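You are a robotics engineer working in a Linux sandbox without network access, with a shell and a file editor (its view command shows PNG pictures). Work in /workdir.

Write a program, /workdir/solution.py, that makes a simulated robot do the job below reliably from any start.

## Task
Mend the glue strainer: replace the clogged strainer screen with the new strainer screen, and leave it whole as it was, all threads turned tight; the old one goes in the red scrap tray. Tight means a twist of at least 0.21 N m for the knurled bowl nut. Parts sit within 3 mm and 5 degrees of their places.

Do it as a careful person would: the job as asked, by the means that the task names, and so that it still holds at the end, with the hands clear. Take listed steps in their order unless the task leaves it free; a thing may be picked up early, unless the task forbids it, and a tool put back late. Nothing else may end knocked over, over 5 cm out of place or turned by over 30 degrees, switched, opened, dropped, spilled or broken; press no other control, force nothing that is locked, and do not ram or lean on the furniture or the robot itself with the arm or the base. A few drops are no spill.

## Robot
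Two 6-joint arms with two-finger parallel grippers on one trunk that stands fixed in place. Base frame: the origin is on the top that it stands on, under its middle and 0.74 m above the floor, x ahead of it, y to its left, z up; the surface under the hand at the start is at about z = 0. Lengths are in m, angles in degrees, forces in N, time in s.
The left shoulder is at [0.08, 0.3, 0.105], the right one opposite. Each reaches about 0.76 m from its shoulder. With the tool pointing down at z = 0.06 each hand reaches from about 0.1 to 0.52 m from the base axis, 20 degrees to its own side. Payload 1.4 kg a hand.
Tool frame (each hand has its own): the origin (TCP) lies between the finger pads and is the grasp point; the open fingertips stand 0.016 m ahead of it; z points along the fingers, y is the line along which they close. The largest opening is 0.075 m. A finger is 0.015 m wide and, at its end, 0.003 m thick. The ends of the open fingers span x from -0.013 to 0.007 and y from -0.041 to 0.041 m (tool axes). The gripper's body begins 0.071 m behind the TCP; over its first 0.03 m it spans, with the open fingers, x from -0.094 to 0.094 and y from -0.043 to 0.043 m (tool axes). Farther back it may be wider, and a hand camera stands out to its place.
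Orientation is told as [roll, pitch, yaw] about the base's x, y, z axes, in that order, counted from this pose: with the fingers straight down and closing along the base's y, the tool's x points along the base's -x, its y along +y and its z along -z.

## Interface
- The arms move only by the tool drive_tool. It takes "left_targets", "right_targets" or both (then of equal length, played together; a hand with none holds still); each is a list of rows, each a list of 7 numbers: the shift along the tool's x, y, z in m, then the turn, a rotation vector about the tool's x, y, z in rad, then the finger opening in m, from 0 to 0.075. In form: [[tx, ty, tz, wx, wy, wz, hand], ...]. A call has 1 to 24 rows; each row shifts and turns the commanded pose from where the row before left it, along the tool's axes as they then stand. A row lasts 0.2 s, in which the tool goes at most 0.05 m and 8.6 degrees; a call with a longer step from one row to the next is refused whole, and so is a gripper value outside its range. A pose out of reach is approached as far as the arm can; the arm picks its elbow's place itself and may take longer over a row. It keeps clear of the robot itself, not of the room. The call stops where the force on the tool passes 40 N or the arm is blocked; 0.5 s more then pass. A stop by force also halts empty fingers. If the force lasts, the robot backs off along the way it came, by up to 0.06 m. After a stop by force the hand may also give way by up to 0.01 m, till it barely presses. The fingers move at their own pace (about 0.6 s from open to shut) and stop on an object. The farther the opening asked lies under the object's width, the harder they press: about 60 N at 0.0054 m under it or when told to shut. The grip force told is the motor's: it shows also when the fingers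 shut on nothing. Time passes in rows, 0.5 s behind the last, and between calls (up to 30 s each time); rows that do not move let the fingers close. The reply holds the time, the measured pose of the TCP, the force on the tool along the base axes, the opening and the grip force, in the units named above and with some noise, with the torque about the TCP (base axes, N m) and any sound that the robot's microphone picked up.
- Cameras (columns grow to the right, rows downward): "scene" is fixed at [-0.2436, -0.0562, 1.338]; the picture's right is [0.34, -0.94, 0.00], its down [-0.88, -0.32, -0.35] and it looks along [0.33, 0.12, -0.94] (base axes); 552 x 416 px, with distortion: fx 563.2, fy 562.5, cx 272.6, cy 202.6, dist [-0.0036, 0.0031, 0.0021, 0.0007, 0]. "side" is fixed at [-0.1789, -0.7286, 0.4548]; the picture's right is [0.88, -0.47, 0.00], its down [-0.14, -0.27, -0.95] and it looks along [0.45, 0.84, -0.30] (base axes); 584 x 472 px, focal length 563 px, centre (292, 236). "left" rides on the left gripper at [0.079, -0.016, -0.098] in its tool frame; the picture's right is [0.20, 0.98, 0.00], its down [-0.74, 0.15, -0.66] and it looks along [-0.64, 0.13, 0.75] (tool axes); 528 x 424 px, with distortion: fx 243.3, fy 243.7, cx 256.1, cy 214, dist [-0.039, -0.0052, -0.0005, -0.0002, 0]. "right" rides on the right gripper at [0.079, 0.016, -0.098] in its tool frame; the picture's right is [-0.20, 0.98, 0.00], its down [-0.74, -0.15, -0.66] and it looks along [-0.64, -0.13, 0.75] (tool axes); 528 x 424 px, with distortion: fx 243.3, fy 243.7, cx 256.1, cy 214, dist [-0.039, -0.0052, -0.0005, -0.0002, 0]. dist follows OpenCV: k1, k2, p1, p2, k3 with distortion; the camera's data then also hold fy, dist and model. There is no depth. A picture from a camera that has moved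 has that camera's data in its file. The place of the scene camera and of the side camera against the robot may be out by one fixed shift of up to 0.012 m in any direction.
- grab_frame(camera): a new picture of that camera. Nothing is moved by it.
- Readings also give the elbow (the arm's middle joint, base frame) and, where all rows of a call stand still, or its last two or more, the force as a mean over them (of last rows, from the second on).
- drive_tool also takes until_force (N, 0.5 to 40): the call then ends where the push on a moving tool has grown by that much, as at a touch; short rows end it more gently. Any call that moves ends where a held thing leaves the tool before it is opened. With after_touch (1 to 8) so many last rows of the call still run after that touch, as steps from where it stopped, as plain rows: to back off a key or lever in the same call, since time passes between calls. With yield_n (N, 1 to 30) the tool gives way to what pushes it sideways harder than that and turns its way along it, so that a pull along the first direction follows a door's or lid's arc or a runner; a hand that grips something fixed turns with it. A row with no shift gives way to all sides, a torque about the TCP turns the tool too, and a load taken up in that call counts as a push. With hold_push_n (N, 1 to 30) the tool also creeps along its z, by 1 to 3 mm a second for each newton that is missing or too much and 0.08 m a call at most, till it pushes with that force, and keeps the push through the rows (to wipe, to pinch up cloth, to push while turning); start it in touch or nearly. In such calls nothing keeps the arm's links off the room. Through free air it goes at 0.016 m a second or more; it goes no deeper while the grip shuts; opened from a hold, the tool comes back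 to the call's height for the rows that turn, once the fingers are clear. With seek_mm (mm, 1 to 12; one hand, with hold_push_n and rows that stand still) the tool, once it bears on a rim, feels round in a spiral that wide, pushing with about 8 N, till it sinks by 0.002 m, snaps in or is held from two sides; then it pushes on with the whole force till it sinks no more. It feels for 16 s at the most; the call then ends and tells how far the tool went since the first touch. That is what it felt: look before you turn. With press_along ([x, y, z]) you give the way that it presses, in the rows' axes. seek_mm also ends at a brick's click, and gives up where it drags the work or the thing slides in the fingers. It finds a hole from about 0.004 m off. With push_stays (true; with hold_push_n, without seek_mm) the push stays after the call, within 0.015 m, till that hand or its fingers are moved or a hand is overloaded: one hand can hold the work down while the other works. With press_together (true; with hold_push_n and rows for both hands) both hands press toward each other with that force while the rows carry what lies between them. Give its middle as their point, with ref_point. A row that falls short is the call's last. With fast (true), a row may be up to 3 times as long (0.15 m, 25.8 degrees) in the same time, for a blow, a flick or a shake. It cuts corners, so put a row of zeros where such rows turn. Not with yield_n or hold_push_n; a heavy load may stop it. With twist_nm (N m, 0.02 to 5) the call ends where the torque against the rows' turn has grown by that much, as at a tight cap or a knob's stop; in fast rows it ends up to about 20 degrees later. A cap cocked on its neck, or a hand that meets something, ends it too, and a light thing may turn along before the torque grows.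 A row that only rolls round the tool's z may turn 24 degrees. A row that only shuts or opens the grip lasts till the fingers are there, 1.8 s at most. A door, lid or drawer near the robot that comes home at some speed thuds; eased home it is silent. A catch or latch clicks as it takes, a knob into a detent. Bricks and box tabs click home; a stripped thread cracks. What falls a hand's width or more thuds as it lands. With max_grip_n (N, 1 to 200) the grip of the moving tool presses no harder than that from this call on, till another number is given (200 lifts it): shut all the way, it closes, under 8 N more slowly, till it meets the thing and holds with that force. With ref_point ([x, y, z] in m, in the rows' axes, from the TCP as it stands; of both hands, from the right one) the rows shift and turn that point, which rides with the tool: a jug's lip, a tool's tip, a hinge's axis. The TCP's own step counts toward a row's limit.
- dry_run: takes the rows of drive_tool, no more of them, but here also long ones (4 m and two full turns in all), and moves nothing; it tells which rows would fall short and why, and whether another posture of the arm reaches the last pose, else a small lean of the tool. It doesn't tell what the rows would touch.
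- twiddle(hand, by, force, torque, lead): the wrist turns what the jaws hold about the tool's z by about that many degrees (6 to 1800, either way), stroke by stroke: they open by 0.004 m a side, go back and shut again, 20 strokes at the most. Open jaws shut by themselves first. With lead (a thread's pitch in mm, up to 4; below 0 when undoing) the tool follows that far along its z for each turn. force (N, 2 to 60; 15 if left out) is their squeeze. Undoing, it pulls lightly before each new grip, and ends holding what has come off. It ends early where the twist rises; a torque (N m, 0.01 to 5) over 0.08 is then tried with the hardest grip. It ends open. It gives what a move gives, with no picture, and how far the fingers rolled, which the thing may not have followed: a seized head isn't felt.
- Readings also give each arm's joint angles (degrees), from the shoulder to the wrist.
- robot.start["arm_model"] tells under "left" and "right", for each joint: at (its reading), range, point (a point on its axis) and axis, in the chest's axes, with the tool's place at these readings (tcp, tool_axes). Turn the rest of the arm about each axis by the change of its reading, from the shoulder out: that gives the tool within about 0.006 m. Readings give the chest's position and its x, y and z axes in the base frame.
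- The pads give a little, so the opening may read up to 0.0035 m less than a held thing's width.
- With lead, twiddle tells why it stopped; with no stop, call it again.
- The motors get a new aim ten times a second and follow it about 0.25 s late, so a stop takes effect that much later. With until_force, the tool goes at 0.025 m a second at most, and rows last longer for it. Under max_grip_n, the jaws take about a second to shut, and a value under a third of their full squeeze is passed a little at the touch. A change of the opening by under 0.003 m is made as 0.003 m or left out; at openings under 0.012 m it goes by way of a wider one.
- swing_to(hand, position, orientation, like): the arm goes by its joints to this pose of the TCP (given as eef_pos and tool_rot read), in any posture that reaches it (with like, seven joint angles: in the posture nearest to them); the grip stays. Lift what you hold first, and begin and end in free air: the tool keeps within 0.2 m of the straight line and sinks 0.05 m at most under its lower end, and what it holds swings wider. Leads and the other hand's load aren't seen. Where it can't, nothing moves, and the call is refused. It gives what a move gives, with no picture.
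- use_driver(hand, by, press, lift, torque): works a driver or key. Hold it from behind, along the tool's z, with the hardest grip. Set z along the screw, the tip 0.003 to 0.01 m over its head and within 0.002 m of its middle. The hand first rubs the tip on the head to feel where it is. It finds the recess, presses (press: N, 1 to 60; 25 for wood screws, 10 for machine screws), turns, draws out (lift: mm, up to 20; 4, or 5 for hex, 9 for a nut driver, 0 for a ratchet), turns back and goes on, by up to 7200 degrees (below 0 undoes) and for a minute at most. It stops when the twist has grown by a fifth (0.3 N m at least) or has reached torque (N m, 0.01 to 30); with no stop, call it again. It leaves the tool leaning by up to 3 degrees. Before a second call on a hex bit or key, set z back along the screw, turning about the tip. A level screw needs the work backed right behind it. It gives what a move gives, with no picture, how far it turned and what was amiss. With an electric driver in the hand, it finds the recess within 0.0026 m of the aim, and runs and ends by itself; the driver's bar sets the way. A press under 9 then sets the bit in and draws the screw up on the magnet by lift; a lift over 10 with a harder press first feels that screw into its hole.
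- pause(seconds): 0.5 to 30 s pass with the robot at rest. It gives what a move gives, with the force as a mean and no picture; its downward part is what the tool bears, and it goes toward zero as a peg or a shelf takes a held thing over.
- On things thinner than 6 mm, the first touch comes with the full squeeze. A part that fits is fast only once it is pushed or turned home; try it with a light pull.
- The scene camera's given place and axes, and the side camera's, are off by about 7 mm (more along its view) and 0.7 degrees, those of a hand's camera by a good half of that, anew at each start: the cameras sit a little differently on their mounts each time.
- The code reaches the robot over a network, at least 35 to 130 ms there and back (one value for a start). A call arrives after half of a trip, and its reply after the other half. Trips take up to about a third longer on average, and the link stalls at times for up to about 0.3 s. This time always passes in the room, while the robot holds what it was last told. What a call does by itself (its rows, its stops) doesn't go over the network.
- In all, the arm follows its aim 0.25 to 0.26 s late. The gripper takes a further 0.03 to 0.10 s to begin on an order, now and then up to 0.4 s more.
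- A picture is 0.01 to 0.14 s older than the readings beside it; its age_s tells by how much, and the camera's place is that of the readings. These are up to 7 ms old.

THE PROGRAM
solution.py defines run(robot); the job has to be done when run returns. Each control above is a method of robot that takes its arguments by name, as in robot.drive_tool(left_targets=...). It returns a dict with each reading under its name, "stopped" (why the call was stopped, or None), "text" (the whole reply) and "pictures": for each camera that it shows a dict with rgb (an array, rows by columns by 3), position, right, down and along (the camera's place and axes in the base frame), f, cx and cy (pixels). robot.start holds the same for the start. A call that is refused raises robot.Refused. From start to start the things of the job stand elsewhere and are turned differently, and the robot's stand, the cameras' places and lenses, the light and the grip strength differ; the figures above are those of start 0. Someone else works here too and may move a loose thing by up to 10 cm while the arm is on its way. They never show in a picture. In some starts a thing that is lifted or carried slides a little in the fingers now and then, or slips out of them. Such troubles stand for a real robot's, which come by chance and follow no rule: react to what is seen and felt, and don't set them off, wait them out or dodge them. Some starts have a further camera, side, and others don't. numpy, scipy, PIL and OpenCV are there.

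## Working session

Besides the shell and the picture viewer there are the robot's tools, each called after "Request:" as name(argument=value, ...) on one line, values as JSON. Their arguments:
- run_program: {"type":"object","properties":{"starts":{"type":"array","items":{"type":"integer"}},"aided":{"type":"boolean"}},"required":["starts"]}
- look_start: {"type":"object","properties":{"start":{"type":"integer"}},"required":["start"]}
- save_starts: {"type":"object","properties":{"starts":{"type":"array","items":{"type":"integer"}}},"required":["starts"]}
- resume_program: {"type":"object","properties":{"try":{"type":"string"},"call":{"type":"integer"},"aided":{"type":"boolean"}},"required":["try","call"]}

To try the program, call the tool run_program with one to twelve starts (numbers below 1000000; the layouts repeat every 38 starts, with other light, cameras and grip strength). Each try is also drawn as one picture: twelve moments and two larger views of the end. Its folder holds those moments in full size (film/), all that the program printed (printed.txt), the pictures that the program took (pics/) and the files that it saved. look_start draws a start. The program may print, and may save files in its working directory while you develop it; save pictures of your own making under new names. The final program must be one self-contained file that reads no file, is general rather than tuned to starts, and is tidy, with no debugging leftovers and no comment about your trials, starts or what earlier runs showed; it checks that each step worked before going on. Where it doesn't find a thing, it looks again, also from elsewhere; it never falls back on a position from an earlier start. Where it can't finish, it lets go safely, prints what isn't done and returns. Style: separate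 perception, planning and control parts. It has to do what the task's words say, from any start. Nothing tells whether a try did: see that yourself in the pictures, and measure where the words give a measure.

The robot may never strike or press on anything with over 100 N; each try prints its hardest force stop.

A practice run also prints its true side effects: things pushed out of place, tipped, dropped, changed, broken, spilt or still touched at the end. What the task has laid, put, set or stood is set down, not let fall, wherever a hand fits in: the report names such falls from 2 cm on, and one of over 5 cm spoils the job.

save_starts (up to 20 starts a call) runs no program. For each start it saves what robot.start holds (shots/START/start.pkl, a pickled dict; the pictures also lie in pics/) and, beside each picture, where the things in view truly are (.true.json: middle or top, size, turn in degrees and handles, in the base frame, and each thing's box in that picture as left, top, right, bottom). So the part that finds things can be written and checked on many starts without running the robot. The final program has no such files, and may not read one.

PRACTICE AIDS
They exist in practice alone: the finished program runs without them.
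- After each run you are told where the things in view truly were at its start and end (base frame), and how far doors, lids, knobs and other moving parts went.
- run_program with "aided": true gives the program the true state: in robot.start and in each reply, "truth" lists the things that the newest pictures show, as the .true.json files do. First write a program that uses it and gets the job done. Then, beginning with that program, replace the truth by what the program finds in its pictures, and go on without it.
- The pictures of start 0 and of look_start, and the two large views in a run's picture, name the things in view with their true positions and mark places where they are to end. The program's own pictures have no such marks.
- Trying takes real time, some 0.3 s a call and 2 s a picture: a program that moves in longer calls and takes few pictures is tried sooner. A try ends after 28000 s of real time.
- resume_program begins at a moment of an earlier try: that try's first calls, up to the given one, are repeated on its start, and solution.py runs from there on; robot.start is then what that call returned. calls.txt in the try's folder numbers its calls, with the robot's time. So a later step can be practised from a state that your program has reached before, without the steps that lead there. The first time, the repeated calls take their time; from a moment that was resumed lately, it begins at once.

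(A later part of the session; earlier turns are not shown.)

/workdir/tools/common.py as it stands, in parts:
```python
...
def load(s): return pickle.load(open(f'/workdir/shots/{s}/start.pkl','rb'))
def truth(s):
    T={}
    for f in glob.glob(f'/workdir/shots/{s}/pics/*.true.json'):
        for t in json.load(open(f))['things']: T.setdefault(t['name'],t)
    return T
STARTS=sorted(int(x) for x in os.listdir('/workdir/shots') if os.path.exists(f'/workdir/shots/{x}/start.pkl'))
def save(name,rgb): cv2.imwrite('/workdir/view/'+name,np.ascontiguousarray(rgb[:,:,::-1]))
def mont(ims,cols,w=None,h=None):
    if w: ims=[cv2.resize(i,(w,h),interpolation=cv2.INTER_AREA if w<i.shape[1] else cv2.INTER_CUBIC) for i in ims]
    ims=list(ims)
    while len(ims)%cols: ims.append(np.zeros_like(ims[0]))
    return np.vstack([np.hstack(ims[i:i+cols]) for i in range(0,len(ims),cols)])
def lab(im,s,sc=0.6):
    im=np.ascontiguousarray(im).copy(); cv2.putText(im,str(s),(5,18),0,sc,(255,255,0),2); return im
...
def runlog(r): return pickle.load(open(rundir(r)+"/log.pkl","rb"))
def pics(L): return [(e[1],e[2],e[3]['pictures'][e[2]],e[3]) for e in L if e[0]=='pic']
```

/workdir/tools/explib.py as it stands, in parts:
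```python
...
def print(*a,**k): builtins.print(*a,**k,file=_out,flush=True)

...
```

```bash
cd /workdir && cat tools/kin0.py tools/explib.py tools/common.py tools/cam0.py
```

```text
import numpy as np
from scipy.spatial.transform import Rotation as Rot
R0=np.diag([-1.,1,-1])
def rotv(v): return Rot.from_rotvec(v).as_matrix()
def rpy2R(a): return Rot.from_euler('xyz',a,degrees=True).as_matrix()@R0
def R2rpy(R): return Rot.from_matrix(R@R0.T).as_euler('xyz',degrees=True)
J=[0,1,3,4,5,6]
class Kin:
    def __init__(s,start,side):
        m=start['arm_model'][side]; c=np.array(start['chest position'])
        s.at=np.radians(np.array(m['at'])[J]); s.rng=np.radians(np.array(m['range'])[J])
        s.pt=np.array(m['point'])[J]+c; s.ax=np.array(m['axis'])[J]; s.ax/=np.linalg.norm(s.ax,axis=1)[:,None]
        s.tcp=np.array(m['tcp'])+c; u,_,v=np.linalg.svd(np.array(m['tool_axes']).T); s.R=u@v
    def fk(s,q,full=False):
        R=np.eye(3);t=np.zeros(3);P=[];A=[]
        for i in range(6):
            P.append(R@s.pt[i]+t);A.append(R@s.ax[i])
            r=rotv(s.ax[i]*(q[i]-s.at[i])); t=R@(s.pt[i]-r@s.pt[i])+t; R=R@r
        p=R@s.tcp+t;R=R@s.R
        return (p,R,np.array(P),np.array(A)) if full else (p,R)
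    def ik(s,p,R,q=None):
        if q is None:
            q=s.at.copy(); d=p[:2]-s.pt[0,:2]; q[0]=np.arctan2(d[1],d[0])*s.ax[0,2]
        q=q.copy()
        for _ in range(60):
            p1,R1,P,A=s.fk(q,True); e=np.r_[p-p1,0.2*Rot.from_matrix(R@R1.T).as_rotvec()]
            if np.linalg.norm(e)<1e-6:break
            Jm=np.vstack([np.cross(A,p1-P).T,0.2*A.T]); dq=np.linalg.solve(Jm.T@Jm+1e-5*np.eye(6),Jm.T@e)
            q+=dq*min(1,0.4/np.abs(dq).max())
        return q,np.linalg.norm(e)
import pickle, time
LOG=[]
def dump():
    pickle.dump(LOG,open('log.pkl','wb'))
class Arm:
    def __init__(s,robot,side):
        s.r=robot;s.side=side;s.last=robot.start; s.k=Kin(robot.start,side) if 'arm_model' in robot.start else None
        s.sync(); s.open=s.last[side+'_opening']
    def meas(s): return np.array(s.last[s.side+'_eef_pos']),rpy2R(s.last[s.side+'_tool_rot'])
    def sync(s): s.p,s.R=s.meas()
    def rows(s,p,R,op,step=0.03,ang=7,n=None,p0=None,R0_=None):
        p0=s.p if p0 is None else p0; Ra=s.R if R0_ is None else R0_
        w=Rot.from_matrix(Ra.T@R).as_rotvec()
        n=n or max(1,int(np.ceil(max(np.linalg.norm(p-p0)/step,np.degrees(np.linalg.norm(w))/ang))))
        out=[];Rc=Ra;pc=p0.copy()
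        for i in range(1,n+1):
            d=np.round(Rc.T@(p0+(p-p0)*i/n-pc),4); r=np.round(Rot.from_matrix(Rc.T@Ra@rotv(w*i/n)).as_rotvec(),4)
            out.append([float(x) for x in (*d,*r,op)]); pc=pc+Rc@d; Rc=Rc@rotv(r)
        return out
    def drive(s,rows,tag='',**kw):
        for i in range(0,len(rows),24):
            s.last=s.r.drive_tool(**{s.side+'_targets':rows[i:i+24]},**kw)
            LOG.append(('drive',tag,s.side,rows[i:i+24],kw,{k:v for k,v in s.last.items() if k!='pictures'}))
            if s.last['stopped']: break
        return s.last
    def go(s,p,R=None,op=None,tag='',still=0,step=0.03,n=None,**kw):
        p=np.array(p,float);R=s.R if R is None else R; s.open=s.open if op is None else op
        rows=s.rows(p,R,s.open,step=step,n=n)+[[0,0,0,0,0,0,s.open]]*still
        s.drive(rows,tag,**kw); s.p,s.R=p,R; s.show(tag)
        if s.last['stopped']: s.sync()
    def show(s,tag):
        p,R=s.meas();L=s.last;h=s.side
        print(tag,'t',L['t'],'p',np.round(p*1e3,1),'err',np.round((p-s.p)*1e3,1),'rerr',np.round(np.degrees(Rot.from_matrix(R@s.R.T).as_rotvec()),1),'F',L[h+'_force'],'M',L[h+'_torque'],'op',L[h+'_opening'],L[h+'_gripper_force'],(L['stopped'] or '')[:40],'REACH' if 'out of reach' in L['text'] else '')
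    def pic(s,cam=None,tag=''):
        r=s.r.grab_frame(camera=cam or s.side); LOG.append(('pic',tag,cam or s.side,r)); return r
def pose(side,xy,tilt=0,yaw=0,lean=0):
    az=np.arctan2(xy[1]-(0.3 if side=='left' else -0.3),xy[0]-0.06)
    return rotv([0,0,az+np.radians(yaw)])@rotv([0,-np.radians(tilt),0])@rotv([np.radians(lean),0,0])@R0
import builtins
_out=open('out.txt','w')
def print(*a,**k): builtins.print(*a,**k,file=_out,flush=True)

def tr(a,name,tag='tr'):
    for t in a.pic(tag=tag)['truth']:
        if name in t['name']: print('   ',name,t['centre'],t['yaw'],t['tilt']); return t['centre']
import pickle, json, os, glob, numpy as np, cv2
def load(s): return pickle.load(open(f'/workdir/shots/{s}/start.pkl','rb'))
def truth(s):
    T={}
    for f in glob.glob(f'/workdir/shots/{s}/pics/*.true.json'):
        for t in json.load(open(f))['things']: T.setdefault(t['name'],t)
    return T
STARTS=sorted(int(x) for x in os.listdir('/workdir/shots') if os.path.exists(f'/workdir/shots/{x}/start.pkl'))
def save(name,rgb): cv2.imwrite('/workdir/view/'+name,np.ascontiguousarray(rgb[:,:,::-1]))
def mont(ims,cols,w=None,h=None):
    if w: ims=[cv2.resize(i,(w,h),interpolation=cv2.INTER_AREA if w<i.shape[1] else cv2.INTER_CUBIC) for i in ims]
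    ims=list(ims)
    while len(ims)%cols: ims.append(np.zeros_like(ims[0]))
    return np.vstack([np.hstack(ims[i:i+cols]) for i in range(0,len(ims),cols)])
def lab(im,s,sc=0.6):
    im=np.ascontiguousarray(im).copy(); cv2.putText(im,str(s),(5,18),0,sc,(255,255,0),2); return im
def rundir(r): return (glob.glob(f"/workdir/runs/{r}")+sorted(glob.glob(f"/workdir/runs/{r}_*")))[0]
def runlog(r): return pickle.load(open(rundir(r)+"/log.pkl","rb"))
def pics(L): return [(e[1],e[2],e[3]['pictures'][e[2]],e[3]) for e in L if e[0]=='pic']
import numpy as np
from scipy.spatial.transform import Rotation as Rot
def camRt(p):
    R=np.array([p['right'],p['down'],p['along']]).T; u,_,v=np.linalg.svd(R); return u@v,np.array(p['position'])
def project(p,X,R=None,t=None):
    if R is None: R,t=camRt(p)
    c=(np.atleast_2d(X)-t)@R; x=c[:,0]/c[:,2]; y=c[:,1]/c[:,2]
    k1,k2,p1,p2,k3=p.get('dist',np.zeros(5)); r2=x*x+y*y; g=1+k1*r2+k2*r2**2+k3*r2**3
    xd=x*g+2*p1*x*y+p2*(r2+2*x*x); yd=y*g+p1*(r2+2*y*y)+2*p2*x*y
    return np.c_[p['cx']+p['f']*xd,p['cy']+p.get('fy',p['f'])*yd]
```

```bash
cd /workdir && cat tools/fingerfit.py tools/baseba.py tools/kinfit.py exp7.py
```

```text
import sys; sys.path.insert(0,'/workdir/tools')
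from common import *; from cam0 import *; from kin0 import *
from scipy.optimize import least_squares
from scipy.ndimage import map_coordinates, gaussian_filter
np.set_printoptions(precision=2,suppress=True,linewidth=200)
d=load(4); p=d['pictures']['right']; Rc,tc=camRt(p); Rt=rpy2R(d['right_tool_rot']); pt=np.array(d['right_eef_pos'])
Rm=Rt.T@Rc; tm=Rt.T@(tc-pt)
ms=[]
for s in STARTS:
    d=load(s)
    for h in ('left','right'):
        Rc,tc=camRt(d['pictures'][h]); Rt=rpy2R(d[h+'_tool_rot']); ms.append(np.r_[(Rt.T@(tc-d[h+'_eef_pos']))*1e3,np.degrees(Rot.from_matrix(Rt.T@Rc).as_rotvec())])
ms=np.array(ms); print(ms[0::2].mean(0),ms[0::2].std(0),ms[1::2].mean(0),ms[1::2].std(0))
tm=ms[1::2,:3].mean(0)/1e3; Rm=rotv(np.radians(ms[1::2,3:].mean(0)))
o1=[(100,414),(150,320),(283,172),(322,109),(331,110),(346,136),(364,398),(678,420),(610,85),(610,62),(619,60),(668,120),(881,278),(916,329),(812,458)]
o3=[(232,404),(262,306),(378,168),(410,95),(419,95),(428,120),(453,392),(566,365),(515,102),(513,77),(522,77),(555,139),(712,304),(726,352),(700,441)]
sg=np.array([-1]*7+[1]*8)
f=lambda o:(np.array(o)+.5)/2-.5+[20,140]
def P3(V,op): return V+np.outer(sg*op/2,[0,1,0])
V=least_squares(lambda v:np.r_[(project(p,P3(v.reshape(-1,3),.075),Rm,tm)-f(o1)).ravel(),(project(p,P3(v.reshape(-1,3),.025),Rm,tm)-f(o3)).ravel()],np.zeros(45)).x.reshape(-1,3)
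V[6]=[-.02,-.002,-.045];V[7]=[-.02,.002,-.05]
for i in (6,7,14): V[i]=least_squares(lambda v:np.r_[project(p,v+[0,sg[i]*.0375,0],Rm,tm)[0]-f(o1)[i],(v[1]-sg[i]*(.026 if i==14 else .002))*1e4],V[i]).x
print(V*1e3)
SEG=[(0,1),(1,2),(2,3),(3,4),(4,5),(5,6),(7,8),(8,9),(9,10),(10,11),(11,12),(12,13),(13,14)]
NS=[5,10,5,2,2,14,14,2,2,5,12,3,5]
I=np.concatenate([[a]*n for (a,b),n in zip(SEG,NS)]);Jx=np.concatenate([[b]*n for (a,b),n in zip(SEG,NS)]);U=np.concatenate([(np.arange(n)+1)/(n+1) for n in NS])[:,None]
SID=np.concatenate([[i]*n for i,n in enumerate(NS)])
def samp(V,op,m):
    W=P3(V,op); R=rotv(m[3:])@Rm; t=tm+m[:3]
    uv=project(p,W[I]*(1-U)+W[Jx]*U,R,t); tg=project(p,W[I]*(1-U-.01)+W[Jx]*(U+.01),R,t)-uv; tg/=np.linalg.norm(tg,axis=1)[:,None]
    return uv,np.c_[tg[:,1],-tg[:,0]]
def prep(rgb): return gaussian_filter(np.log(rgb.astype(float).mean(2)+10),0.6)
def search(g,uv,n,r):
    s=np.arange(-r,r+.01,.25); X=uv[:,None]+n[:,None]*s[None,:,None]
    pr=lambda o:map_coordinates(g,[(X+o*n[:,None])[...,1],(X+o*n[:,None])[...,0]],order=1,mode='nearest')
    e=pr(.75)-pr(-.75); k=e.argmax(1); return uv+n*s[k][:,None],e.max(1)
def fitm(V,obs,m):
    best=None
    for r in (10,6,3,2):
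        T=[]
        for g,op in obs:
            uv,n=samp(V,op,m); q,e=search(g,uv,n,r); T.append((op,q,n,np.clip(e/0.3,0,1)*vis(op)))
        s=least_squares(lambda m:np.r_[np.concatenate([((samp(V,op,m)[0]-q)*n).sum(1)*w for op,q,n,w in T]),m[:3]/.004*.3,m[3:]/.007*.3],m,loss='cauchy',f_scale=max(.4,r/5),x_scale=.01); m=s.x
    return m,T,np.median(np.abs(s.fun))
def vis(op):
    w=np.ones(len(I))
    if op<.06: w[SID==12]=0
    if op<.04: w[np.isin(SID,[6,7])]=0
    if op<.01: w[np.isin(SID,[4,5,6,7,11])]=0
    return w
def coarse(V,g):
    best=(-1,None)
    gs=gaussian_filter(g,1.5)
    for dx in np.arange(-.009,.0091,.0015):
      for dy in np.arange(-.009,.0091,.0015):
        for dz in np.arange(-.009,.0091,.0015):
            m=np.array([dx,dy,dz,0,0,0]); uv,n=samp(V,.075,m)
            e=map_coordinates(gs,(uv+3*n).T[::-1],order=1,mode='nearest')-map_coordinates(gs,(uv-3*n).T[::-1],order=1,mode='nearest')
            sc=np.clip(e,-.3,.3).sum()
            if sc>best[0]: best=(sc,m)
    return best[1]
data=[]
for s in (1,2,4,7,9,10,11,13):
    PP=pics(runlog(f'004_start{s}'))[:4]; data.append([(prep(q['rgb']),float(t[2:])) for t,c,q,r in PP])
for s in STARTS:
    if s not in (1,2,4,7,9,10,11,13): data.append([(prep(load(s)['pictures']['right']['rgb']),.075)])
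M=[coarse(V,o[0][0]) for o in data]; V0=V.copy()
for it in range(4):
    F=[fitm(V,o,m) for o,m in zip(data,M)]; M=np.array([x[0] for x in F]); print('med',np.array([x[2] for x in F]))
    n=len(M)
    def res(x):
        V=x[:45].reshape(-1,3); M=x[45:].reshape(-1,6)
        return np.concatenate([np.r_[np.concatenate([((samp(V,op,m)[0]-q)*nn).sum(1)*w for op,q,nn,w in Fi[1]]),m[:3]/.004*.3,m[3:]/.007*.3] for Fi,m in zip(F,M)]+[((V-V.mean(0))-(V0-V0.mean(0))).ravel()/.003*.3])
    from scipy.sparse import lil_matrix
    rows=[len(Fi[1])*len(I)+6 for Fi in F]; S=lil_matrix((sum(rows)+45,45+6*n)); S[:,:45]=1; o=0
    for i,r in enumerate(rows): S[o:o+r,45+6*i:51+6*i]=1; o+=r
    x=np.r_[V.ravel(),M.ravel()]
    from scipy.optimize._numdiff import approx_derivative, group_columns
    G=group_columns(S)
    for _ in range(4):
        r=res(x); Jm=approx_derivative(res,x,method='2-point',abs_step=1e-6,sparsity=(S,G)).toarray(); w=1/(1+(r/.5)**2)
        x-=np.linalg.solve(Jm.T@(Jm*w[:,None]),Jm.T@(r*w))
    V=x[:45].reshape(-1,3); M=x[45:].reshape(-1,6)
print(V*1e3); print(np.c_[M[:,:3]*1e3,np.degrees(M[:,3:])][:10]); print('mean',M.mean(0)*1e3,'std',M[:,:3].std(0)*1e3,np.degrees(M[:,3:].std(0)))
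pickle.dump((V,M),open('/workdir/tools/finger.pkl','wb'))
import sys; sys.path.insert(0,'/workdir/tools')
from common import *; from cam0 import *; from kin0 import *
from scipy.ndimage import map_coordinates, gaussian_filter
np.set_printoptions(precision=2,suppress=True,linewidth=200)
C=np.array([.17,.15,0])
names='a b h bx by bz br kx ky kz ro ri rz sr sz st tip fr fz fy'.split()
G0=np.array([44,59,5,35,50,9,4.2,33,35,42,31,28,48,12,49,4,144,6,24,72])/1e3
def line(p,q,n): u=np.linspace(.06,.94,n)[:,None]; return np.array(p)*(1-u)+np.array(q)*u, np.tile(np.subtract(q,p)/np.linalg.norm(np.subtract(q,p)),(n,1))
def circ(c,r,n,a0=0,a1=2*np.pi):
    a=a0+(a1-a0)*(np.arange(n)+.5)/n; return np.c_[c[0]+r*np.cos(a),c[1]+r*np.sin(a),np.full(n,c[2])],np.c_[-np.sin(a),np.cos(a),0*a]
def model(G,eye):
    g=dict(zip(names,G)); E=[]
    def box(a,b,z0,z1,kind,lvl,n):
        cs=[(a,-b),(a,b),(-a,b),(-a,-b)]
        for i in range(4):
            p,q=cs[i],cs[(i+1)%4]; m=np.add(p,q)/2; front=(eye[:2]-m)@m>0; z=z0 if front else z1
            E.append((*line((*p,z),(*q,z),n),kind,lvl))
    box(g['a'],g['b'],0,g['h'],'blue',0,24); box(g['kx'],g['ky'],g['h'],g['kz'],'any',1,14)
    for sx in(-1,1):
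        for sy in(-1,1):
            c=np.array([sx*g['bx'],sy*g['by']]); az=np.arctan2(*(eye[:2]-np.array([sx*.035,sy*.05]))[::-1])
            E.append((*circ((*c,g['bz']),g['br'],5,az+np.pi/2,az+1.5*np.pi),'nblue',0)); E.append((*circ((*c,g['h']),g['br'],5,az-np.pi/2,az+np.pi/2),'nblue',0))
    az=np.arctan2(eye[1],eye[0])
    E.append((*circ((0,0,g['rz']),g['ri'],16,az+1.9,az+2*np.pi-1.9),'bright_out',3)); E.append((*circ((0,0,g['rz']),g['ro'],16,az+1.9,az+2*np.pi-1.9),'any',3))
    E.append((*circ((0,0,g['sz']),g['sr'],12,az+1.7,az+2*np.pi-1.7),'any',3))
    al=np.arccos(.004/np.hypot(*eye[:2]))
    for s in(-1,1):
        p=g['st']*np.array([np.cos(az+s*al),np.sin(az+s*al)]); z=(.06,.14)[::s]; E.append((*line((*p,z[0]),(*p,z[1]),20),'any',4))
    E.append((*circ((0,0,g['tip']),.0032,6,az+2.2,az+2*np.pi-2.2),'any',4))
    for sy in(-1,1):
        e=np.array([eye[0],eye[2]-.024]); a=np.arctan2(e[1],e[0]); al=np.arccos(.006/np.linalg.norm(e))
        for s in(-1,1):
            x,z=g['fr']*np.cos(a+s*al),g['fz']+g['fr']*np.sin(a+s*al); y=sorted((sy*.048,sy*.07))[::-s]
            E.append((*line((x,y[0],z),(x,y[1],z),6),'brass',1))
        aa=a+np.linspace(-1,1,5)+(np.pi if sy*eye[1]>.072 else 0)
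        E.append((np.c_[g['fr']*np.cos(aa),np.full(5,sy*g['fy']),g['fz']+g['fr']*np.sin(aa)],np.c_[-np.sin(aa),0*aa,np.cos(aa)],'any',1))
    return np.vstack([e[0] for e in E]),np.vstack([e[1] for e in E]),np.concatenate([[e[2]]*len(e[0]) for e in E]),np.concatenate([[e[3]]*len(e[0]) for e in E])
def cp(p,d): R,t=camRt(p); return rotv(d[3:])@R,t+d[:3]-C
def hull(p,X,R,t,m):
    cv2.fillConvexPoly(m,cv2.convexHull(project(p,X,R,t).astype(np.int32)),1)
def measure(p,G,d,r):
    R,t=cp(p,d); X,T,K,LV=model(G,t); uv=project(p,X,R,t); tg=project(p,X+T*1e-4,R,t)-uv; tg/=np.linalg.norm(tg,axis=1)[:,None]
    n=np.c_[-tg[:,1],tg[:,0]]
    ok=(uv[:,0]>5)&(uv[:,0]<522)&(uv[:,1]>3)&(uv[:,1]<330); ij=np.clip(uv.round().astype(int),0,[527,423]).T[::-1]
    m=np.zeros((424,528),np.uint8)
    for poly in ([(183,153),(0,290),(0,424),(150,424)],[(327,179),(305,424),(528,424),(400,270)]): cv2.fillPoly(m,[np.array(poly)],1)
    D=lambda:cv2.dilate(m,np.ones((7,7),np.uint8))[ij[0],ij[1]]>0
    ok&=~D(); hull(p,np.vstack([circ((0,0,z),.004,12)[0] for z in(.05,.144)]),R,t,m); ok&=~(D()&(LV<4))
    hull(p,circ((0,0,.048),.031,24)[0],R,t,m); ok&=~(D()&(LV<3))
    m1=m.copy(); hull(p,np.array([(x*.033,y*.035,z) for x in(-1,1) for y in(-1,1) for z in(.005,.042)]),R,t,m); ok&=~(D()&((LV<1)|((LV==1)&(np.abs(X[:,1])>.04)&(X[:,1]*t[1]<0))))
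    m=m1
    for sy in(-1,1): hull(p,np.array([(x*.009,sy*y,.024+z*.009) for x in(-1,1) for y in(.035,.072) for z in(-1,1)]),R,t,m)
    ok&=~(D()&((LV<1)|((LV==1)&(np.abs(X[:,1])<.04))))
    s=np.arange(-r,r+.01,.25); Y=uv[:,None]+n[:,None]*s[None,:,None]
    pr=lambda o:np.stack([map_coordinates(p['g'][...,c],(Y+o*n[:,None]).transpose(2,0,1)[::-1],order=1,mode='nearest') for c in range(3)],-1)
    a,b=pr(-.75),pr(.75); mag=np.linalg.norm(a-b,axis=2); la,lb=np.log(pr(-1.5)+10),np.log(pr(1.5)+10); bl=(la[...,2]-la[...,0])-(lb[...,2]-lb[...,0])
    gate=np.ones_like(mag); gate[K=='blue']=np.clip(bl[K=='blue']/.3,0,1); k=(K=='nblue')|(K=='brass'); gate[k]=np.clip(-bl[k]/.3,0,1); k=K=='bright_out'; gate[k]=(b.sum(2)>a.sum(2))[k]
    sc=mag*gate*np.exp(-.5*(s/r)**2); k=sc.argmax(1); e=sc.max(1); ok&=(k>0)&(k<len(s)-1)&(e>6)
    return uv+n*s[k][:,None],n,ok*np.where(K=='any',.7,1),t
def resid(p,G,d,M):
    R,t=cp(p,d); return ((project(p,model(G,M[3])[0],R,t)-M[0])*M[1]).sum(1)*M[2]
def jac(f,x): r=f(x); return r,np.array([(f(x+1e-6*e)-r)/1e-6 for e in np.eye(len(x))]).T
def fitpose(p,G,d,rs=(8,5,3,2)):
    for r in rs:
        M=measure(p,G,d,r)
        for _ in range(3):
            e,Jm=jac(lambda d:resid(p,G,d,M),d); w=1/(1+(e/(r/5))**2); Pm=np.diag([1/.02**2]*3+[1/.05**2]*3)
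            d=d-np.linalg.solve(Jm.T@(Jm*w[:,None])+Pm,Jm.T@(e*w)+Pm@d)
    return d,M
if __name__=='__main__':
    L=runlog('009'); P=[];Q=[]
    for e in L:
        if e[0]=='drive': last=e[5]
        elif e[1] in('cal','bare'): p=e[3]['pictures']['left']; p['g']=gaussian_filter(p['rgb'].astype(float),(.5,.5,0)); P.append(p); Q.append(last)
    G=G0.copy(); Ds=[]
    for p in P:
        az=np.arctan2(*(C-p['position'])[1::-1])+np.radians(45); o=rotv([0,0,az])@[.002,-.011,-.01]
        d=np.r_[.7*o+.3*np.array([.002,-.011,-.01]),0,-.033,.01]; Ds.append(fitpose(p,G,d,(12,12,8,5,3))[0])
    for it in range(5):
        F=[fitpose(p,G,d,(3,2)) for p,d in zip(P,Ds)]; Ds=[f[0] for f in F]; n=len(G)
        for _ in range(2):
            H=np.zeros((n+6*len(P),)*2); b=np.zeros(len(H))
            for i,(p,(d,M)) in enumerate(zip(P,F)):
                e,Jm=jac(lambda x:resid(p,x[:n],x[n:],M),np.r_[G,Ds[i]]); w=1/(1+(e/.5)**2); ix=np.r_[:n,n+6*i:n+6*i+6]
                H[np.ix_(ix,ix)]+=Jm.T@(Jm*w[:,None]); b[ix]+=Jm.T@(e*w)
            sg=np.full(n,.003); sg[names.index('bx')]=sg[names.index('by')]=.00001
            H[:n,:n]+=np.diag(1/sg**2); b[:n]+=(G-G0)/sg**2; x=np.linalg.solve(H+1e2*np.eye(len(H)),b); G=G-x[:n]; Ds=[d-x[n+6*i:n+6*i+6] for i,d in enumerate(Ds)]
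    print(dict(zip(names,np.round(G*1e3,2).tolist())))
    ims=[]
    for p,d,q in zip(P,Ds,Q):
        M=measure(p,G,d,2); e=resid(p,G,d,M); print(d[:3]*1e3,np.degrees(d[3:]),int((M[2]>0).sum()),np.median(np.abs(e[M[2]>0])).round(2))
        im=cv2.resize(p['rgb'],None,fx=3,fy=3,interpolation=cv2.INTER_CUBIC); R,t=cp(p,d)
        for u,w in zip(project(p,model(G,t)[0],R,t),M[2]): cv2.circle(im,tuple(((u+.5)*3).astype(int).tolist()),1,(0,255,0) if w else (255,0,0),-1)
        ims.append(im[:800,450:1150])
    save('c.png',mont([ims[i] for i in(2,5,17)],3))
    for p in P: del p['g']
    pickle.dump((G,Ds,P,Q),open('/workdir/tools/ba.pkl','wb'))
import sys; sys.path.insert(0,'/workdir/tools')
from baseba import *
from scipy.optimize import least_squares
G,Ds,P,Q=pickle.load(open('/workdir/tools/ba.pkl','rb'))
d1=load(1);K=Kin(d1,'left')
Rt=[rpy2R(q['left_tool_rot']) for q in Q]
tm=np.array([R.T@(p['position']-q['left_eef_pos']) for R,p,q in zip(Rt,P,Q)]); print(tm.mean(0)*1e3,tm.std(0)*1e3); tm=tm.mean(0)
Rm=Rot.from_matrix([R.T@camRt(p)[0] for R,p in zip(Rt,P)]).mean().as_matrix()
qs=[]
for p,q in zip(P,Q):
    R,t=camRt(p); R=R@Rm.T; qq=np.radians(np.array(q['left_joint angles'])[J]); qs.append(K.ik(t-R@tm,R,qq)[0])
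print('ik-read',np.degrees(np.array(qs)).mean(0)-np.array([q['left_joint angles'] for q in Q])[:,J].mean(0),(np.degrees(np.array(qs))-np.array([q['left_joint angles'] for q in Q])[:,J]).std(0))
def pred(x,i):
    p,R=K.fk(qs[i]+x[:6]); t=p+R@(tm+x[6:9]); R=R@rotv(x[9:12])@Rm; R0_,t0=camRt(P[i]); return np.r_[t-t0,Rot.from_matrix(R@R0_.T).as_rotvec()]
def fitk(use):
    def res(x):
        r=[]
        for i in use:
            e=pred(x,i)-Ds[i]; arm=np.array([.17,.15,.1])-P[i]['position']; r+=[(e[:3]+np.cross(e[3:],arm))/.0005,e[3:]/.003]
        return np.concatenate(r+[x[:6]/.04,x[6:9]/.004,x[9:]/.007])
    s=least_squares(res,np.zeros(12),loss='soft_l1'); return s.x,s.fun
x,f=fitk([i for i in range(len(P)) if i not in(4,5,6)])
for p in P: p['g']=gaussian_filter(p['rgb'].astype(float),(.5,.5,0))
Ds=[fitpose(p,G,pred(x,i),(4,3,2))[0] for i,p in enumerate(P)]
x,f=fitk(range(len(P)))
print('dq',np.degrees(x[:6]),'mount',x[6:9]*1e3,np.degrees(x[9:]))
for i in range(len(P)): print(np.degrees(qs[i]).round(0),f[6*i:6*i+3]*.5,np.degrees(f[6*i+3:6*i+6]*.003))
for p in P: del p['g']
pickle.dump((G,Ds,P,Q),open('/workdir/tools/ba.pkl','wb'))
def run(robot):
    np.set_printoptions(suppress=True)
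    a=Arm(robot,'left'); xy=np.array([0.17,0.15]); a.open=0.05
    E=rotv([0,np.radians(1.9),0]); off=np.array([0.001,0.0035,0.002])
    def G(xy,z,tilt=0,tag='',yaw=0,lean=0,**kw): a.go(np.r_[xy,z]+off,E@pose('left',xy,tilt,yaw,lean),tag=tag,**kw)
    def touch(to,z,tilt):
        for i in range(4):
            G(to,z-0.008,tilt,'down',until_force=5)
            if a.meas()[0][2]<z+0.007: break
    def put(to,z,tilt,name,op):
        G(to,z+0.02,tilt,'above'); tr(a,name,'above')
        touch(to,z,tilt); tr(a,name,'down'); a.go(a.p,op=op,tag='open'); a.go(a.p+[0,0,0.03 if z<.03 else 0.06],tag='up'); tr(a,name,'set')
    try:
        G((0.2,0.04),0.19,12,'carry'); G(xy,0.19,12,'over'); G(xy,0.16,0,'over',op=0.038)
        touch(xy,0.14,0); a.go(a.p+[0,0,.002],tag='up'); a.go(a.p,op=0,tag='shut',max_grip_n=15); tr(a,'collar','held')
        G(xy,0.167,0,'lift'); tr(a,'collar','lift'); G(xy,0.19,12,'lift')
        G((0.14,0.04),0.19,12,'carry'); put((0.14,0.04),0.017,0,'collar',0.04)
        G((0.14,0.04),0.19,20,'carry',op=0.075); G(xy,0.19,25,'over'); a.pic(tag='bowl'); G(xy,0.105,25,'at',still=1); a.pic(tag='bowl')
        a.go(a.p,op=0,tag='shut',max_grip_n=15); tr(a,'bowl','held')
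        G(xy,0.13,25,'lift',step=0.01); G(xy,0.22,25,'lift',step=0.01); tr(a,'bowl','lift')
        G((0.26,0.05),0.22,25,'carry'); put((0.26,0.05),0.063,25,'bowl',0.075)
        G((0.26,0.05),0.19,12,'carry',op=0.055); G(xy,0.19,12,'over'); a.pic(tag='ret'); G(xy,0.121,0,'at',still=1); a.pic(tag='ret')
        a.go(a.p,op=0,tag='shut',max_grip_n=20); tr(a,'retainer','held')
        G(xy,0.167,0,'lift',step=0.01); tr(a,'retainer','lift'); G(xy,0.19,12,'lift')
        G((0.08,0.11),0.19,12,'carry'); put((0.08,0.11),0.017,0,'retainer',0.05)
        G((0.08,0.11),0.19,20,'carry',op=0.055); G(xy,0.19,20,'over'); a.pic(tag='scr'); G(xy,0.095,20,'at',still=1); a.pic(tag='scr')
        a.go(a.p,op=0,tag='shut',max_grip_n=15); tr(a,'clogged','held')
        G(xy,0.11,20,'lift',step=0.01); tr(a,'clogged','lift'); G(xy,0.215,20,'lift',step=0.01); tr(a,'clogged','lift')
        G((0.2,-0.16),0.2,40,'carry'); G((0.2,-0.16),0.12,20,'carry'); put((0.2,-0.16),0.057,20,'clogged',0.055)
        G((0.2,-0.1),0.19,35,'carry'); G(xy,0.19,20,'over'); a.pic(tag='bare')
        for z,t,y,l in [(.165,0,0,0),(.13,0,0,0),(.13,0,30,0),(.13,0,60,0),(.13,0,90,0),(.13,0,60,0),(.13,0,30,0),(.13,0,0,0),(.13,0,-30,0),(.13,0,-60,0),(.13,0,-90,0),(.13,0,-60,0),(.13,0,-30,0),(.13,0,0,0),(.13,12,0,0),(.13,25,0,0),(.10,25,0,0),(.10,12,0,0),(.10,0,0,0),(.13,0,0,8),(.13,0,0,-8),(.13,-8,0,0),(.13,0,0,0),(.17,10,0,0),(.2,15,0,0)]:
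            G(xy,z,t,'cal',yaw=y,lean=l,op=0.075,still=1); a.pic(tag='cal')
        a.pic('side')
    finally: dump()
```

View /workdir/start0/pics/000_scene.png

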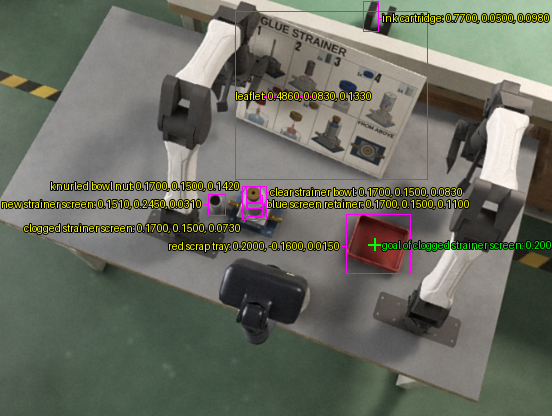

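```bash
cd /workdir && ls view; python -c "
import sys; sys.path.insert(0,'tools')
from common import *
s=load(1); print(s.keys()); print(s['arm_model']); 
for k,v in s['pictures'].items(): print(k,{a:(b if a!='rgb' else b.shape) for a,b in v.items()})
print(s['text'])
print(json.dumps(truth(1)))
"
```

```text
c.png
leaf.png
m_scene0.png
m_scene1.png
m_scene2.png
m_side0.png
dict_keys(['stopped', 'text', 't', 'left_eef_pos', 'left_tool_rot', 'left_force', 'left_torque', 'left_opening', 'left_gripper_force', 'left_joint angles', 'left_elbow', 'right_eef_pos', 'right_tool_rot', 'right_force', 'right_torque', 'right_opening', 'right_gripper_force', 'right_joint angles', 'right_elbow', 'chest position', 'chest axes', 'pictures', 'arm_model'])
{'left': {'at': [0.49, 4.65, 0.01, 97.77, 78.53, 89.58, 0.44], 'range': [[-148.0, 173.0], [-88.0, 118.0], [0.0, 0.0], [2.0, 175.0], [-88.0, 88.0], [2.0, 178.0], [-118.0, 118.0]], 'point': [[0.06, 0.3, -0.0409], [0.08, 0.2998, 0.0], [0.08, 0.2998, 0.0], [0.1014, 0.2996, 0.2632], [0.3536, 0.2974, 0.2691], [0.3918, 0.2971, 0.1944], [0.3518, 0.2972, 0.1598]], 'axis': [[0.0, 0.0, -1.0], [0.0086, 1.0, 0.0], [0.0, 0.0, 0.0], [0.0086, 1.0, 0.0], [0.0086, 1.0, 0.0], [0.9998, -0.0086, -0.0165], [0.0166, 0.0073, 0.9998]], 'slides': [False, False, False, False, False, False, False], 'tcp': [0.3056, 0.2963, 0.0295], 'tool_axes': [[-0.9999, 0.0009, 0.0166], [0.0008, 1.0, -0.0073], [-0.0166, -0.0073, -0.9998]]}, 'right': {'at': [0.39, 26.49, 0.0, 73.83, 81.29, 89.75, 0.41], 'range': [[-148.0, 173.0], [-88.0, 118.0], [0.0, 0.0], [2.0, 175.0], [-88.0, 88.0], [2.0, 178.0], [-118.0, 118.0]], 'point': [[0.06, -0.3, -0.0409], [0.08, -0.2998, 0.0], [0.08, -0.2998, 0.0], [0.1977, -0.299, 0.2363], [0.4495, -0.2973, 0.2514], [0.4869, -0.2971, 0.1764], [0.4465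, -0.2972, 0.1422]], 'axis': [[0.0, 0.0, 1.0], [-0.0069, 1.0, 0.0], [0.0, 0.0, 0.0], [-0.0069, 1.0, 0.0], [-0.0069, 1.0, 0.0], [-0.9996, -0.0069, 0.0281], [-0.0281, 0.0042, -0.9996]], 'slides': [False, False, False, False, False, False, False], 'tcp': [0.3988, -0.2966, 0.0125], 'tool_axes': [[-0.9996, 0.0003, 0.0281], [0.0004, 1.0, 0.0042], [-0.0281, 0.0042, -0.9996]]}}
scene {'position': array([-0.3098, -0.5565,  0.6137]), 'right': array([ 0.656 , -0.7547,  0.    ]), 'down': array([-0.3605, -0.3133, -0.8786]), 'along': array([ 0.6631,  0.5764, -0.4776]), 'f': 547.8, 'cx': 272.6, 'cy': 202.6, 'fy': 547.1, 'dist': array([-0.0036,  0.0031,  0.0021,  0.0007,  0.    ]), 'model': 'radial', 'age_s': 0.05, 'rgb': (416, 552, 3)}
right {'position': array([ 0.3233, -0.281 ,  0.2177]), 'right': array([ 0.2036,  0.979 , -0.002 ]), 'down': array([ 0.7574, -0.1563,  0.6339]), 'along': array([ 0.6203, -0.1306, -0.7734]), 'f': 243.3, 'cx': 256.1, 'cy': 214.0, 'fy': 243.7, 'dist': array([-0.039 , -0.0052, -0.0005, -0.0002,  0.    ]), 'model': 'radial', 'age_s': 0.056, 'rgb': (424, 528, 3)}
left {'position': array([0.2283, 0.2808, 0.234 ]), 'right': array([-0.2016,  0.9795, -0.0038]), 'down': array([0.7502, 0.1569, 0.6423]), 'along': array([ 0.6297,  0.1267, -0.7665]), 'f': 243.3, 'cx': 256.1, 'cy': 214.0, 'fy': 243.7, 'dist': array([-0.039 , -0.0052, -0.0005, -0.0002,  0.    ]), 'model': 'radial', 'age_s': 0.029, 'rgb': (424, 528, 3)}
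side {'position': array([ 0.3138, -0.7961,  0.3799]), 'right': array([0.9799, 0.1995, 0.    ]), 'down': array([ 0.0548, -0.2691, -0.9615]), 'along': array([-0.1918,  0.9422, -0.2746]), 'f': 635.5, 'cx': 292.0, 'cy': 236.0, 'age_s': 0.052, 'rgb': (472, 584, 3)}
t: 0.0
left_eef_pos: [0.3056, 0.2963, 0.1344]
left_tool_rot: [-0.4, 1.0, -0.1]
left_force: [-0.5, -0.2, 0.0]
left_torque: [0.02, 0.04, 0.0]
left_opening: 0.0749
left_gripper_force: 0.0
left_joint angles: [0.5, 4.7, 0.0, 97.8, 78.5, 89.6, 0.4]
left_elbow: [0.101, 0.3001, 0.368]
right_eef_pos: [0.3988, -0.2967, 0.1174]
right_tool_rot: [0.2, 1.6, 0.0]
right_force: [-0.5, -0.1, 0.3]
right_torque: [-0.01, 0.03, 0.0]
right_opening: 0.0749
right_gripper_force: 0.1
right_joint angles: [0.4, 26.5, 0.0, 73.8, 81.3, 89.7, 0.4]
right_elbow: [0.198, -0.299, 0.3411]
chest position: [-0.0001, -0.0002, 0.105]
chest axes: [[1.0, 0.0, 0.0], [0.0, 1.0, 0.0], [0.0, 0.0, 1.0]]
{"new strainer screen": {"name": "new strainer screen", "centre": [0.226, 0.272, 0.031], "size": [0.034, 0.034, 0.062], "yaw": -30.0, "tilt": 0, "foot_top_z": [0.0, 0.062], "box": [357, 238, 378, 278]}, "blue screen retainer": {"name": "blue screen retainer", "centre": [0.17, 0.15, 0.11], "size": [0.036, 0.036, 0.011], "yaw": -90.0, "tilt": 0, "foot_top_z": [0.104, 0.115], "box": [314, 224, 338, 237]}, "clear strainer bowl": {"name": "clear strainer bowl", "centre": [0.17, 0.15, 0.083], "size": [0.054, 0.054, 0.082], "yaw": -90.0, "tilt": 0, "foot_top_z": [0.042, 0.124], "box": [307, 217, 344, 274]}, "red sealing collar": {"name": "red sealing collar", "centre": [0.17, 0.15, 0.128], "size": [0.024, 0.024, 0.009], "yaw": -90.0, "tilt": 0, "foot_top_z": [0.124, 0.133], "box": [318, 215, 334, 224]}, "knurled bowl nut": {"name": "knurled bowl nut", "centre": [0.17, 0.15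, 0.142], "size": [0.031, 0.031, 0.018], "yaw": -90.0, "tilt": 0, "foot_top_z": [0.133, 0.151], "box": [316, 202, 337, 217]}, "clogged strainer screen": {"name": "clogged strainer screen", "centre": [0.17, 0.15, 0.073], "size": [0.034, 0.034, 0.062], "yaw": -90.0, "tilt": 0, "foot_top_z": [0.042, 0.104], "box": [314, 235, 337, 274]}, "red scrap tray inside": {"name": "red scrap tray inside", "top": [0.2, -0.16, 0.004], "size": [0.116, 0.096], "yaw": -90.0}, "leaflet": {"name": "leaflet", "centre": [0.437, 0.137, 0.133], "size": [0.42, 0.193, 0.265], "yaw": -84.0, "tilt": 0, "foot_top_z": [0.0, 0.265], "box": [422, 121, 584, 382]}, "red scrap tray": {"name": "red scrap tray", "centre": [0.2, -0.16, 0.015], "size": [0.13, 0.11, 0.03], "yaw": -90.0, "tilt": 0, "foot_top_z": [0.0, 0.03], "box": [248, 345, 364, 432]}}
```

```bash
cd /workdir && python -c "
import sys; sys.path.insert(0,'tools')
from common import *
for s in STARTS:
    T=truth(s); d=load(s)
    g=lambda n,k='centre':(T[n][k][:2] if n in T else None)
    print(s,'S',g('knurled bowl nut'),'N',g('new strainer screen'),'T',g('red scrap tray'),T['red scrap tray']['yaw'],'L',g('leaflet'),T['leaflet']['yaw'],'lh',np.round(d['left_eef_pos'],2),'rh',np.round(d['right_eef_pos'],2),[n for n in T if n not in ('knurled bowl nut','new strainer screen','red scrap tray','leaflet','blue screen retainer','clear strainer bowl','red sealing collar','clogged strainer screen','red scrap tray inside')])
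P=pics(runlog('009'))
print([(i,p[0]) for i,p in enumerate(P)])
save('a.png',mont([lab(P[i][2]['rgb'],str(i)+P[i][0]) for i in range(0,24,2)],4,396,318))
"
```

```text
0 S [0.17, 0.15] N [0.151, 0.245] T [0.2, -0.16] -90.0 L [0.486, 0.083] -95.0 lh [0.4  0.3  0.11] rh [ 0.4  -0.3   0.12] ['ink cartridge']
1 S [0.17, 0.15] N [0.226, 0.272] T [0.2, -0.16] -90.0 L [0.437, 0.137] -84.0 lh [0.31 0.3  0.13] rh [ 0.4  -0.3   0.12] []
2 S [0.17, 0.15] N [0.007, 0.088] T [0.2, -0.16] -90.0 L [0.454, 0.24] -86.0 lh [0.31 0.3  0.12] rh [ 0.4  -0.3   0.12] []
3 S [0.12, 0.1] N [-0.002, -0.11] T [0.126, -0.075] -94.0 L [0.469, 0.133] -67.0 lh [0.31 0.3  0.13] rh [ 0.4  -0.3   0.12] ['ink cartridge']
4 S [0.17, 0.15] N [0.111, -0.007] T [0.2, -0.16] -90.0 L [0.448, 0.229] -92.0 lh [0.31 0.3  0.12] rh [ 0.4  -0.3   0.12] []
5 S [0.17, 0.1] N [0.086, 0.079] T [0.167, -0.095] 148.0 L [0.442, 0.181] -69.0 lh [0.3  0.24 0.13] rh [ 0.4  -0.3   0.12] ['ink cartridge']
6 S [0.17, -0.05] N [0.145, -0.178] T [0.2, -0.36] -90.0 L [0.38, 0.024] -69.0 lh [0.4  0.3  0.13] rh [ 0.4  -0.3   0.12] ['ink cartridge']
7 S [0.17, 0.15] N [0.234, 0.027] T [0.2, -0.16] -90.0 L [0.434, 0.258] -82.0 lh [0.31 0.3  0.13] rh [ 0.4  -0.3   0.12] []
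9 S [0.17, 0.15] N [0.071, 0.127] T [0.162, -0.049] -163.0 L [0.365, 0.278] -91.0 lh [0.24 0.46 0.11] rh [ 0.4  -0.3   0.12] []
10 S [0.17, 0.15] N [0.261, 0.133] T [0.175, -0.033] 73.0 L [0.498, 0.162] -89.0 lh [0.4  0.3  0.12] rh [ 0.4  -0.3   0.12] ['ink cartridge']
11 S [0.17, 0.15] N [0.203, 0.054] T [0.2, -0.16] -90.0 L [0.41, 0.151] -105.0 lh [0.3  0.3  0.15] rh [ 0.4  -0.3   0.12] []
12 S [0.17, 0.05] N [0.107, 0.167] T [0.2, -0.091] -6.0 L [0.456, -0.008] -98.0 lh [0.39 0.3  0.12] rh [ 0.4  -0.3   0.12] ['ink cartridge']
13 S [0.17, 0.15] N [0.235, 0.062] T [0.2, -0.16] -90.0 L [0.473, 0.199] -99.0 lh [0.39 0.3  0.14] rh [ 0.4  -0.3   0.12] []
14 S [0.17, 0.1] N [0.196, -0.037] T [0.2, -0.21] -90.0 L [0.46, 0.122] -78.0 lh [0.31 0.3  0.13] rh [ 0.4  -0.3   0.12] ['ink cartridge']
15 S [0.17, 0.15] N [0.072, 0.112] T [0.163, -0.086] -121.0 L [0.41, 0.071] -79.0 lh [0.29 0.37 0.12] rh [ 0.4  -0.3   0.12] []
16 S [0.17, 0.15] N [0.097, 0.089] T [0.2, -0.16] -90.0 L [0.476, 0.221] -87.0 lh [0.31 0.3  0.13] rh [ 0.4  -0.3   0.12] []
17 S [0.17, 0.05] N [0.079, -0.034] T [0.208, -0.093] 144.0 L [0.473, -0.022] -85.0 lh [0.4  0.3  0.11] rh [ 0.4  -0.3   0.12] ['ink cartridge']
18 S [0.17, 0.15] N [0.199, -0.025] T [0.2, -0.16] -90.0 L [0.399, 0.176] -77.0 lh [0.24 0.46 0.11] rh [ 0.4  -0.3   0.12] []
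19 S [0.17, 0.15] N [0.106, 0.062] T [0.2, -0.16] -90.0 L [0.431, 0.2] -102.0 lh [0.3  0.3  0.14] rh [ 0.4  -0.3   0.12] []
20 S [0.17, -0.05] N [0.099, -0.122] T [0.2, -0.36] -90.0 L [0.359, -0.004] -78.0 lh [0.39 0.3  0.11] rh [ 0.4  -0.3   0.12] ['ink cartridge']
21 S [0.17, 0.15] N [0.033, 0.094] T [0.2, -0.16] -90.0 L [0.398, 0.253] -70.0 lh [0.31 0.53 0.12] rh [ 0.4  -0.3   0.12] []
22 S [0.12, 0.1] N [-0.001, -0.134] T [0.135, -0.086] 102.0 L [0.385, 0.034] -74.0 lh [0.4  0.3  0.13] rh [ 0.4  -0.3   0.12] ['ink cartridge']
23 S [0.17, 0.1] N [0.03, 0.132] T [0.157, -0.107] 89.0 L [0.339, 0.239] -93.0 lh [0.24 0.46 0.13] rh [ 0.4  -0.3   0.12] ['ink cartridge']
24 S [0.17, 0.1] N [0.116, -0.011] T [0.2, -0.21] -90.0 L [0.451, 0.068] -105.0 lh [0.4  0.3  0.12] rh [ 0.4  -0.3   0.12] ['ink cartridge']
25 S [0.17, 0.15] N [0.235, 0.096] T [0.191, -0.04] -104.0 L [0.425, 0.089] -78.0 lh [0.29 0.37 0.13] rh [ 0.4  -0.3   0.12] []
26 S [0.17, 0.05] N [0.151, 0.132] T [0.197, -0.127] 57.0 L [0.462, -0.08] -78.0 lh [0.4  0.3  0.12] rh [ 0.4  -0.3   0.12] ['ink cartridge']
27 S [0.17, -0.05] N [0.004, -0.119] T [0.2, -0.36] -90.0 L [0.454, 0.013] -82.0 lh [0.4  0.3  0.11] rh [ 0.4  -0.3   0.12] ['ink cartridge']
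28 S [0.17, 0.05] N [0.188, 0.149] T [0.178, -0.116] -44.0 L [0.477, -0.044] -85.0 lh [0.4  0.3  0.12] rh [ 0.39 -0.22  0.12] ['ink cartridge']
29 S [0.17, 0.05] N [0.06, -0.129] T [0.197, -0.123] 54.0 L [0.456, 0.104] -90.0 lh [0.31 0.3  0.11] rh [ 0.4  -0.3   0.12] ['ink cartridge']
30 S [0.17, 0.15] N [0.168, 0.033] T [0.2, -0.16] -90.0 L [0.453, 0.099] -77.0 lh [0.31 0.3  0.13] rh [ 0.4  -0.3   0.12] []
31 S [0.17, 0.15] N [0.031, -0.112] T [0.171, -0.075] -86.0 L [0.368, 0.17] -95.0 lh [0.29 0.37 0.14] rh [ 0.4  -0.3   0.12] []
32 S [0.17, 0.1] N [0.218, 0.177] T [0.2, -0.21] -90.0 L [0.446, -0.003] -103.0 lh [0.4  0.3  0.13] rh [ 0.4  -0.3   0.13] ['ink cartridge']
33 S [0.17, 0.15] N [0.18, 0.018] T [0.2, -0.16] -90.0 L [0.42, 0.179] -96.0 lh [0.31 0.3  0.13] rh [ 0.4  -0.3   0.12] []
34 S [0.17, -0.05] N [0.189, 0.047] T [0.2, -0.36] -90.0 L [0.463, -0.12] -82.0 lh [0.4  0.3  0.12] rh [ 0.31 -0.3   0.12] []
35 S [0.12, 0.1] N [0.209, 0.092] T [0.135, -0.094] 178.0 L [0.408, 0.05] -84.0 lh [0.3  0.3  0.15] rh [ 0.4  -0.3   0.12] ['ink cartridge']
36 S [0.17, 0.15] N [0.222, 0.069] T [0.2, -0.16] -90.0 L [0.395, 0.159] -98.0 lh [0.31 0.3  0.13] rh [ 0.4  -0.3   0.12] []
37 S [0.17, 0.15] N [0.033, -0.109] T [0.2, -0.16] -90.0 L [0.4, 0.067] -97.0 lh [0.31 0.3  0.13] rh [ 0.4  -0.3   0.12] []
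[(0, 'held'), (1, 'lift'), (2, 'above'), (3, 'down'), (4, 'set'), (5, 'bowl'), (6, 'bowl'), (7, 'held'), (8, 'lift'), (9, 'above'), (10, 'down'), (11, 'set'), (12, 'ret'), (13, 'ret'), (14, 'held'), (15, 'lift'), (16, 'above'), (17, 'down'), (18, 'set'), (19, 'scr'), (20, 'scr'), (21, 'held'), (22, 'lift'), (23, 'lift'), (24, 'above'), (25, 'down'), (26, 'set'), (27, 'bare'), (28, 'cal'), (29, 'cal'), (30, 'cal'), (31, 'cal'), (32, 'cal'), (33, 'cal'), (34, 'cal'), (35, 'cal'), (36, 'cal'), (37, 'cal'), (38, 'cal'), (39, 'cal'), (40, 'cal'), (41, 'cal'), (42, 'cal'), (43, 'cal'), (44, 'cal'), (45, 'cal'), (46, 'cal'), (47, 'cal'), (48, 'cal'), (49, 'cal'), (50, 'cal'), (51, 'cal'), (52, 'cal'), (53, '')]
```

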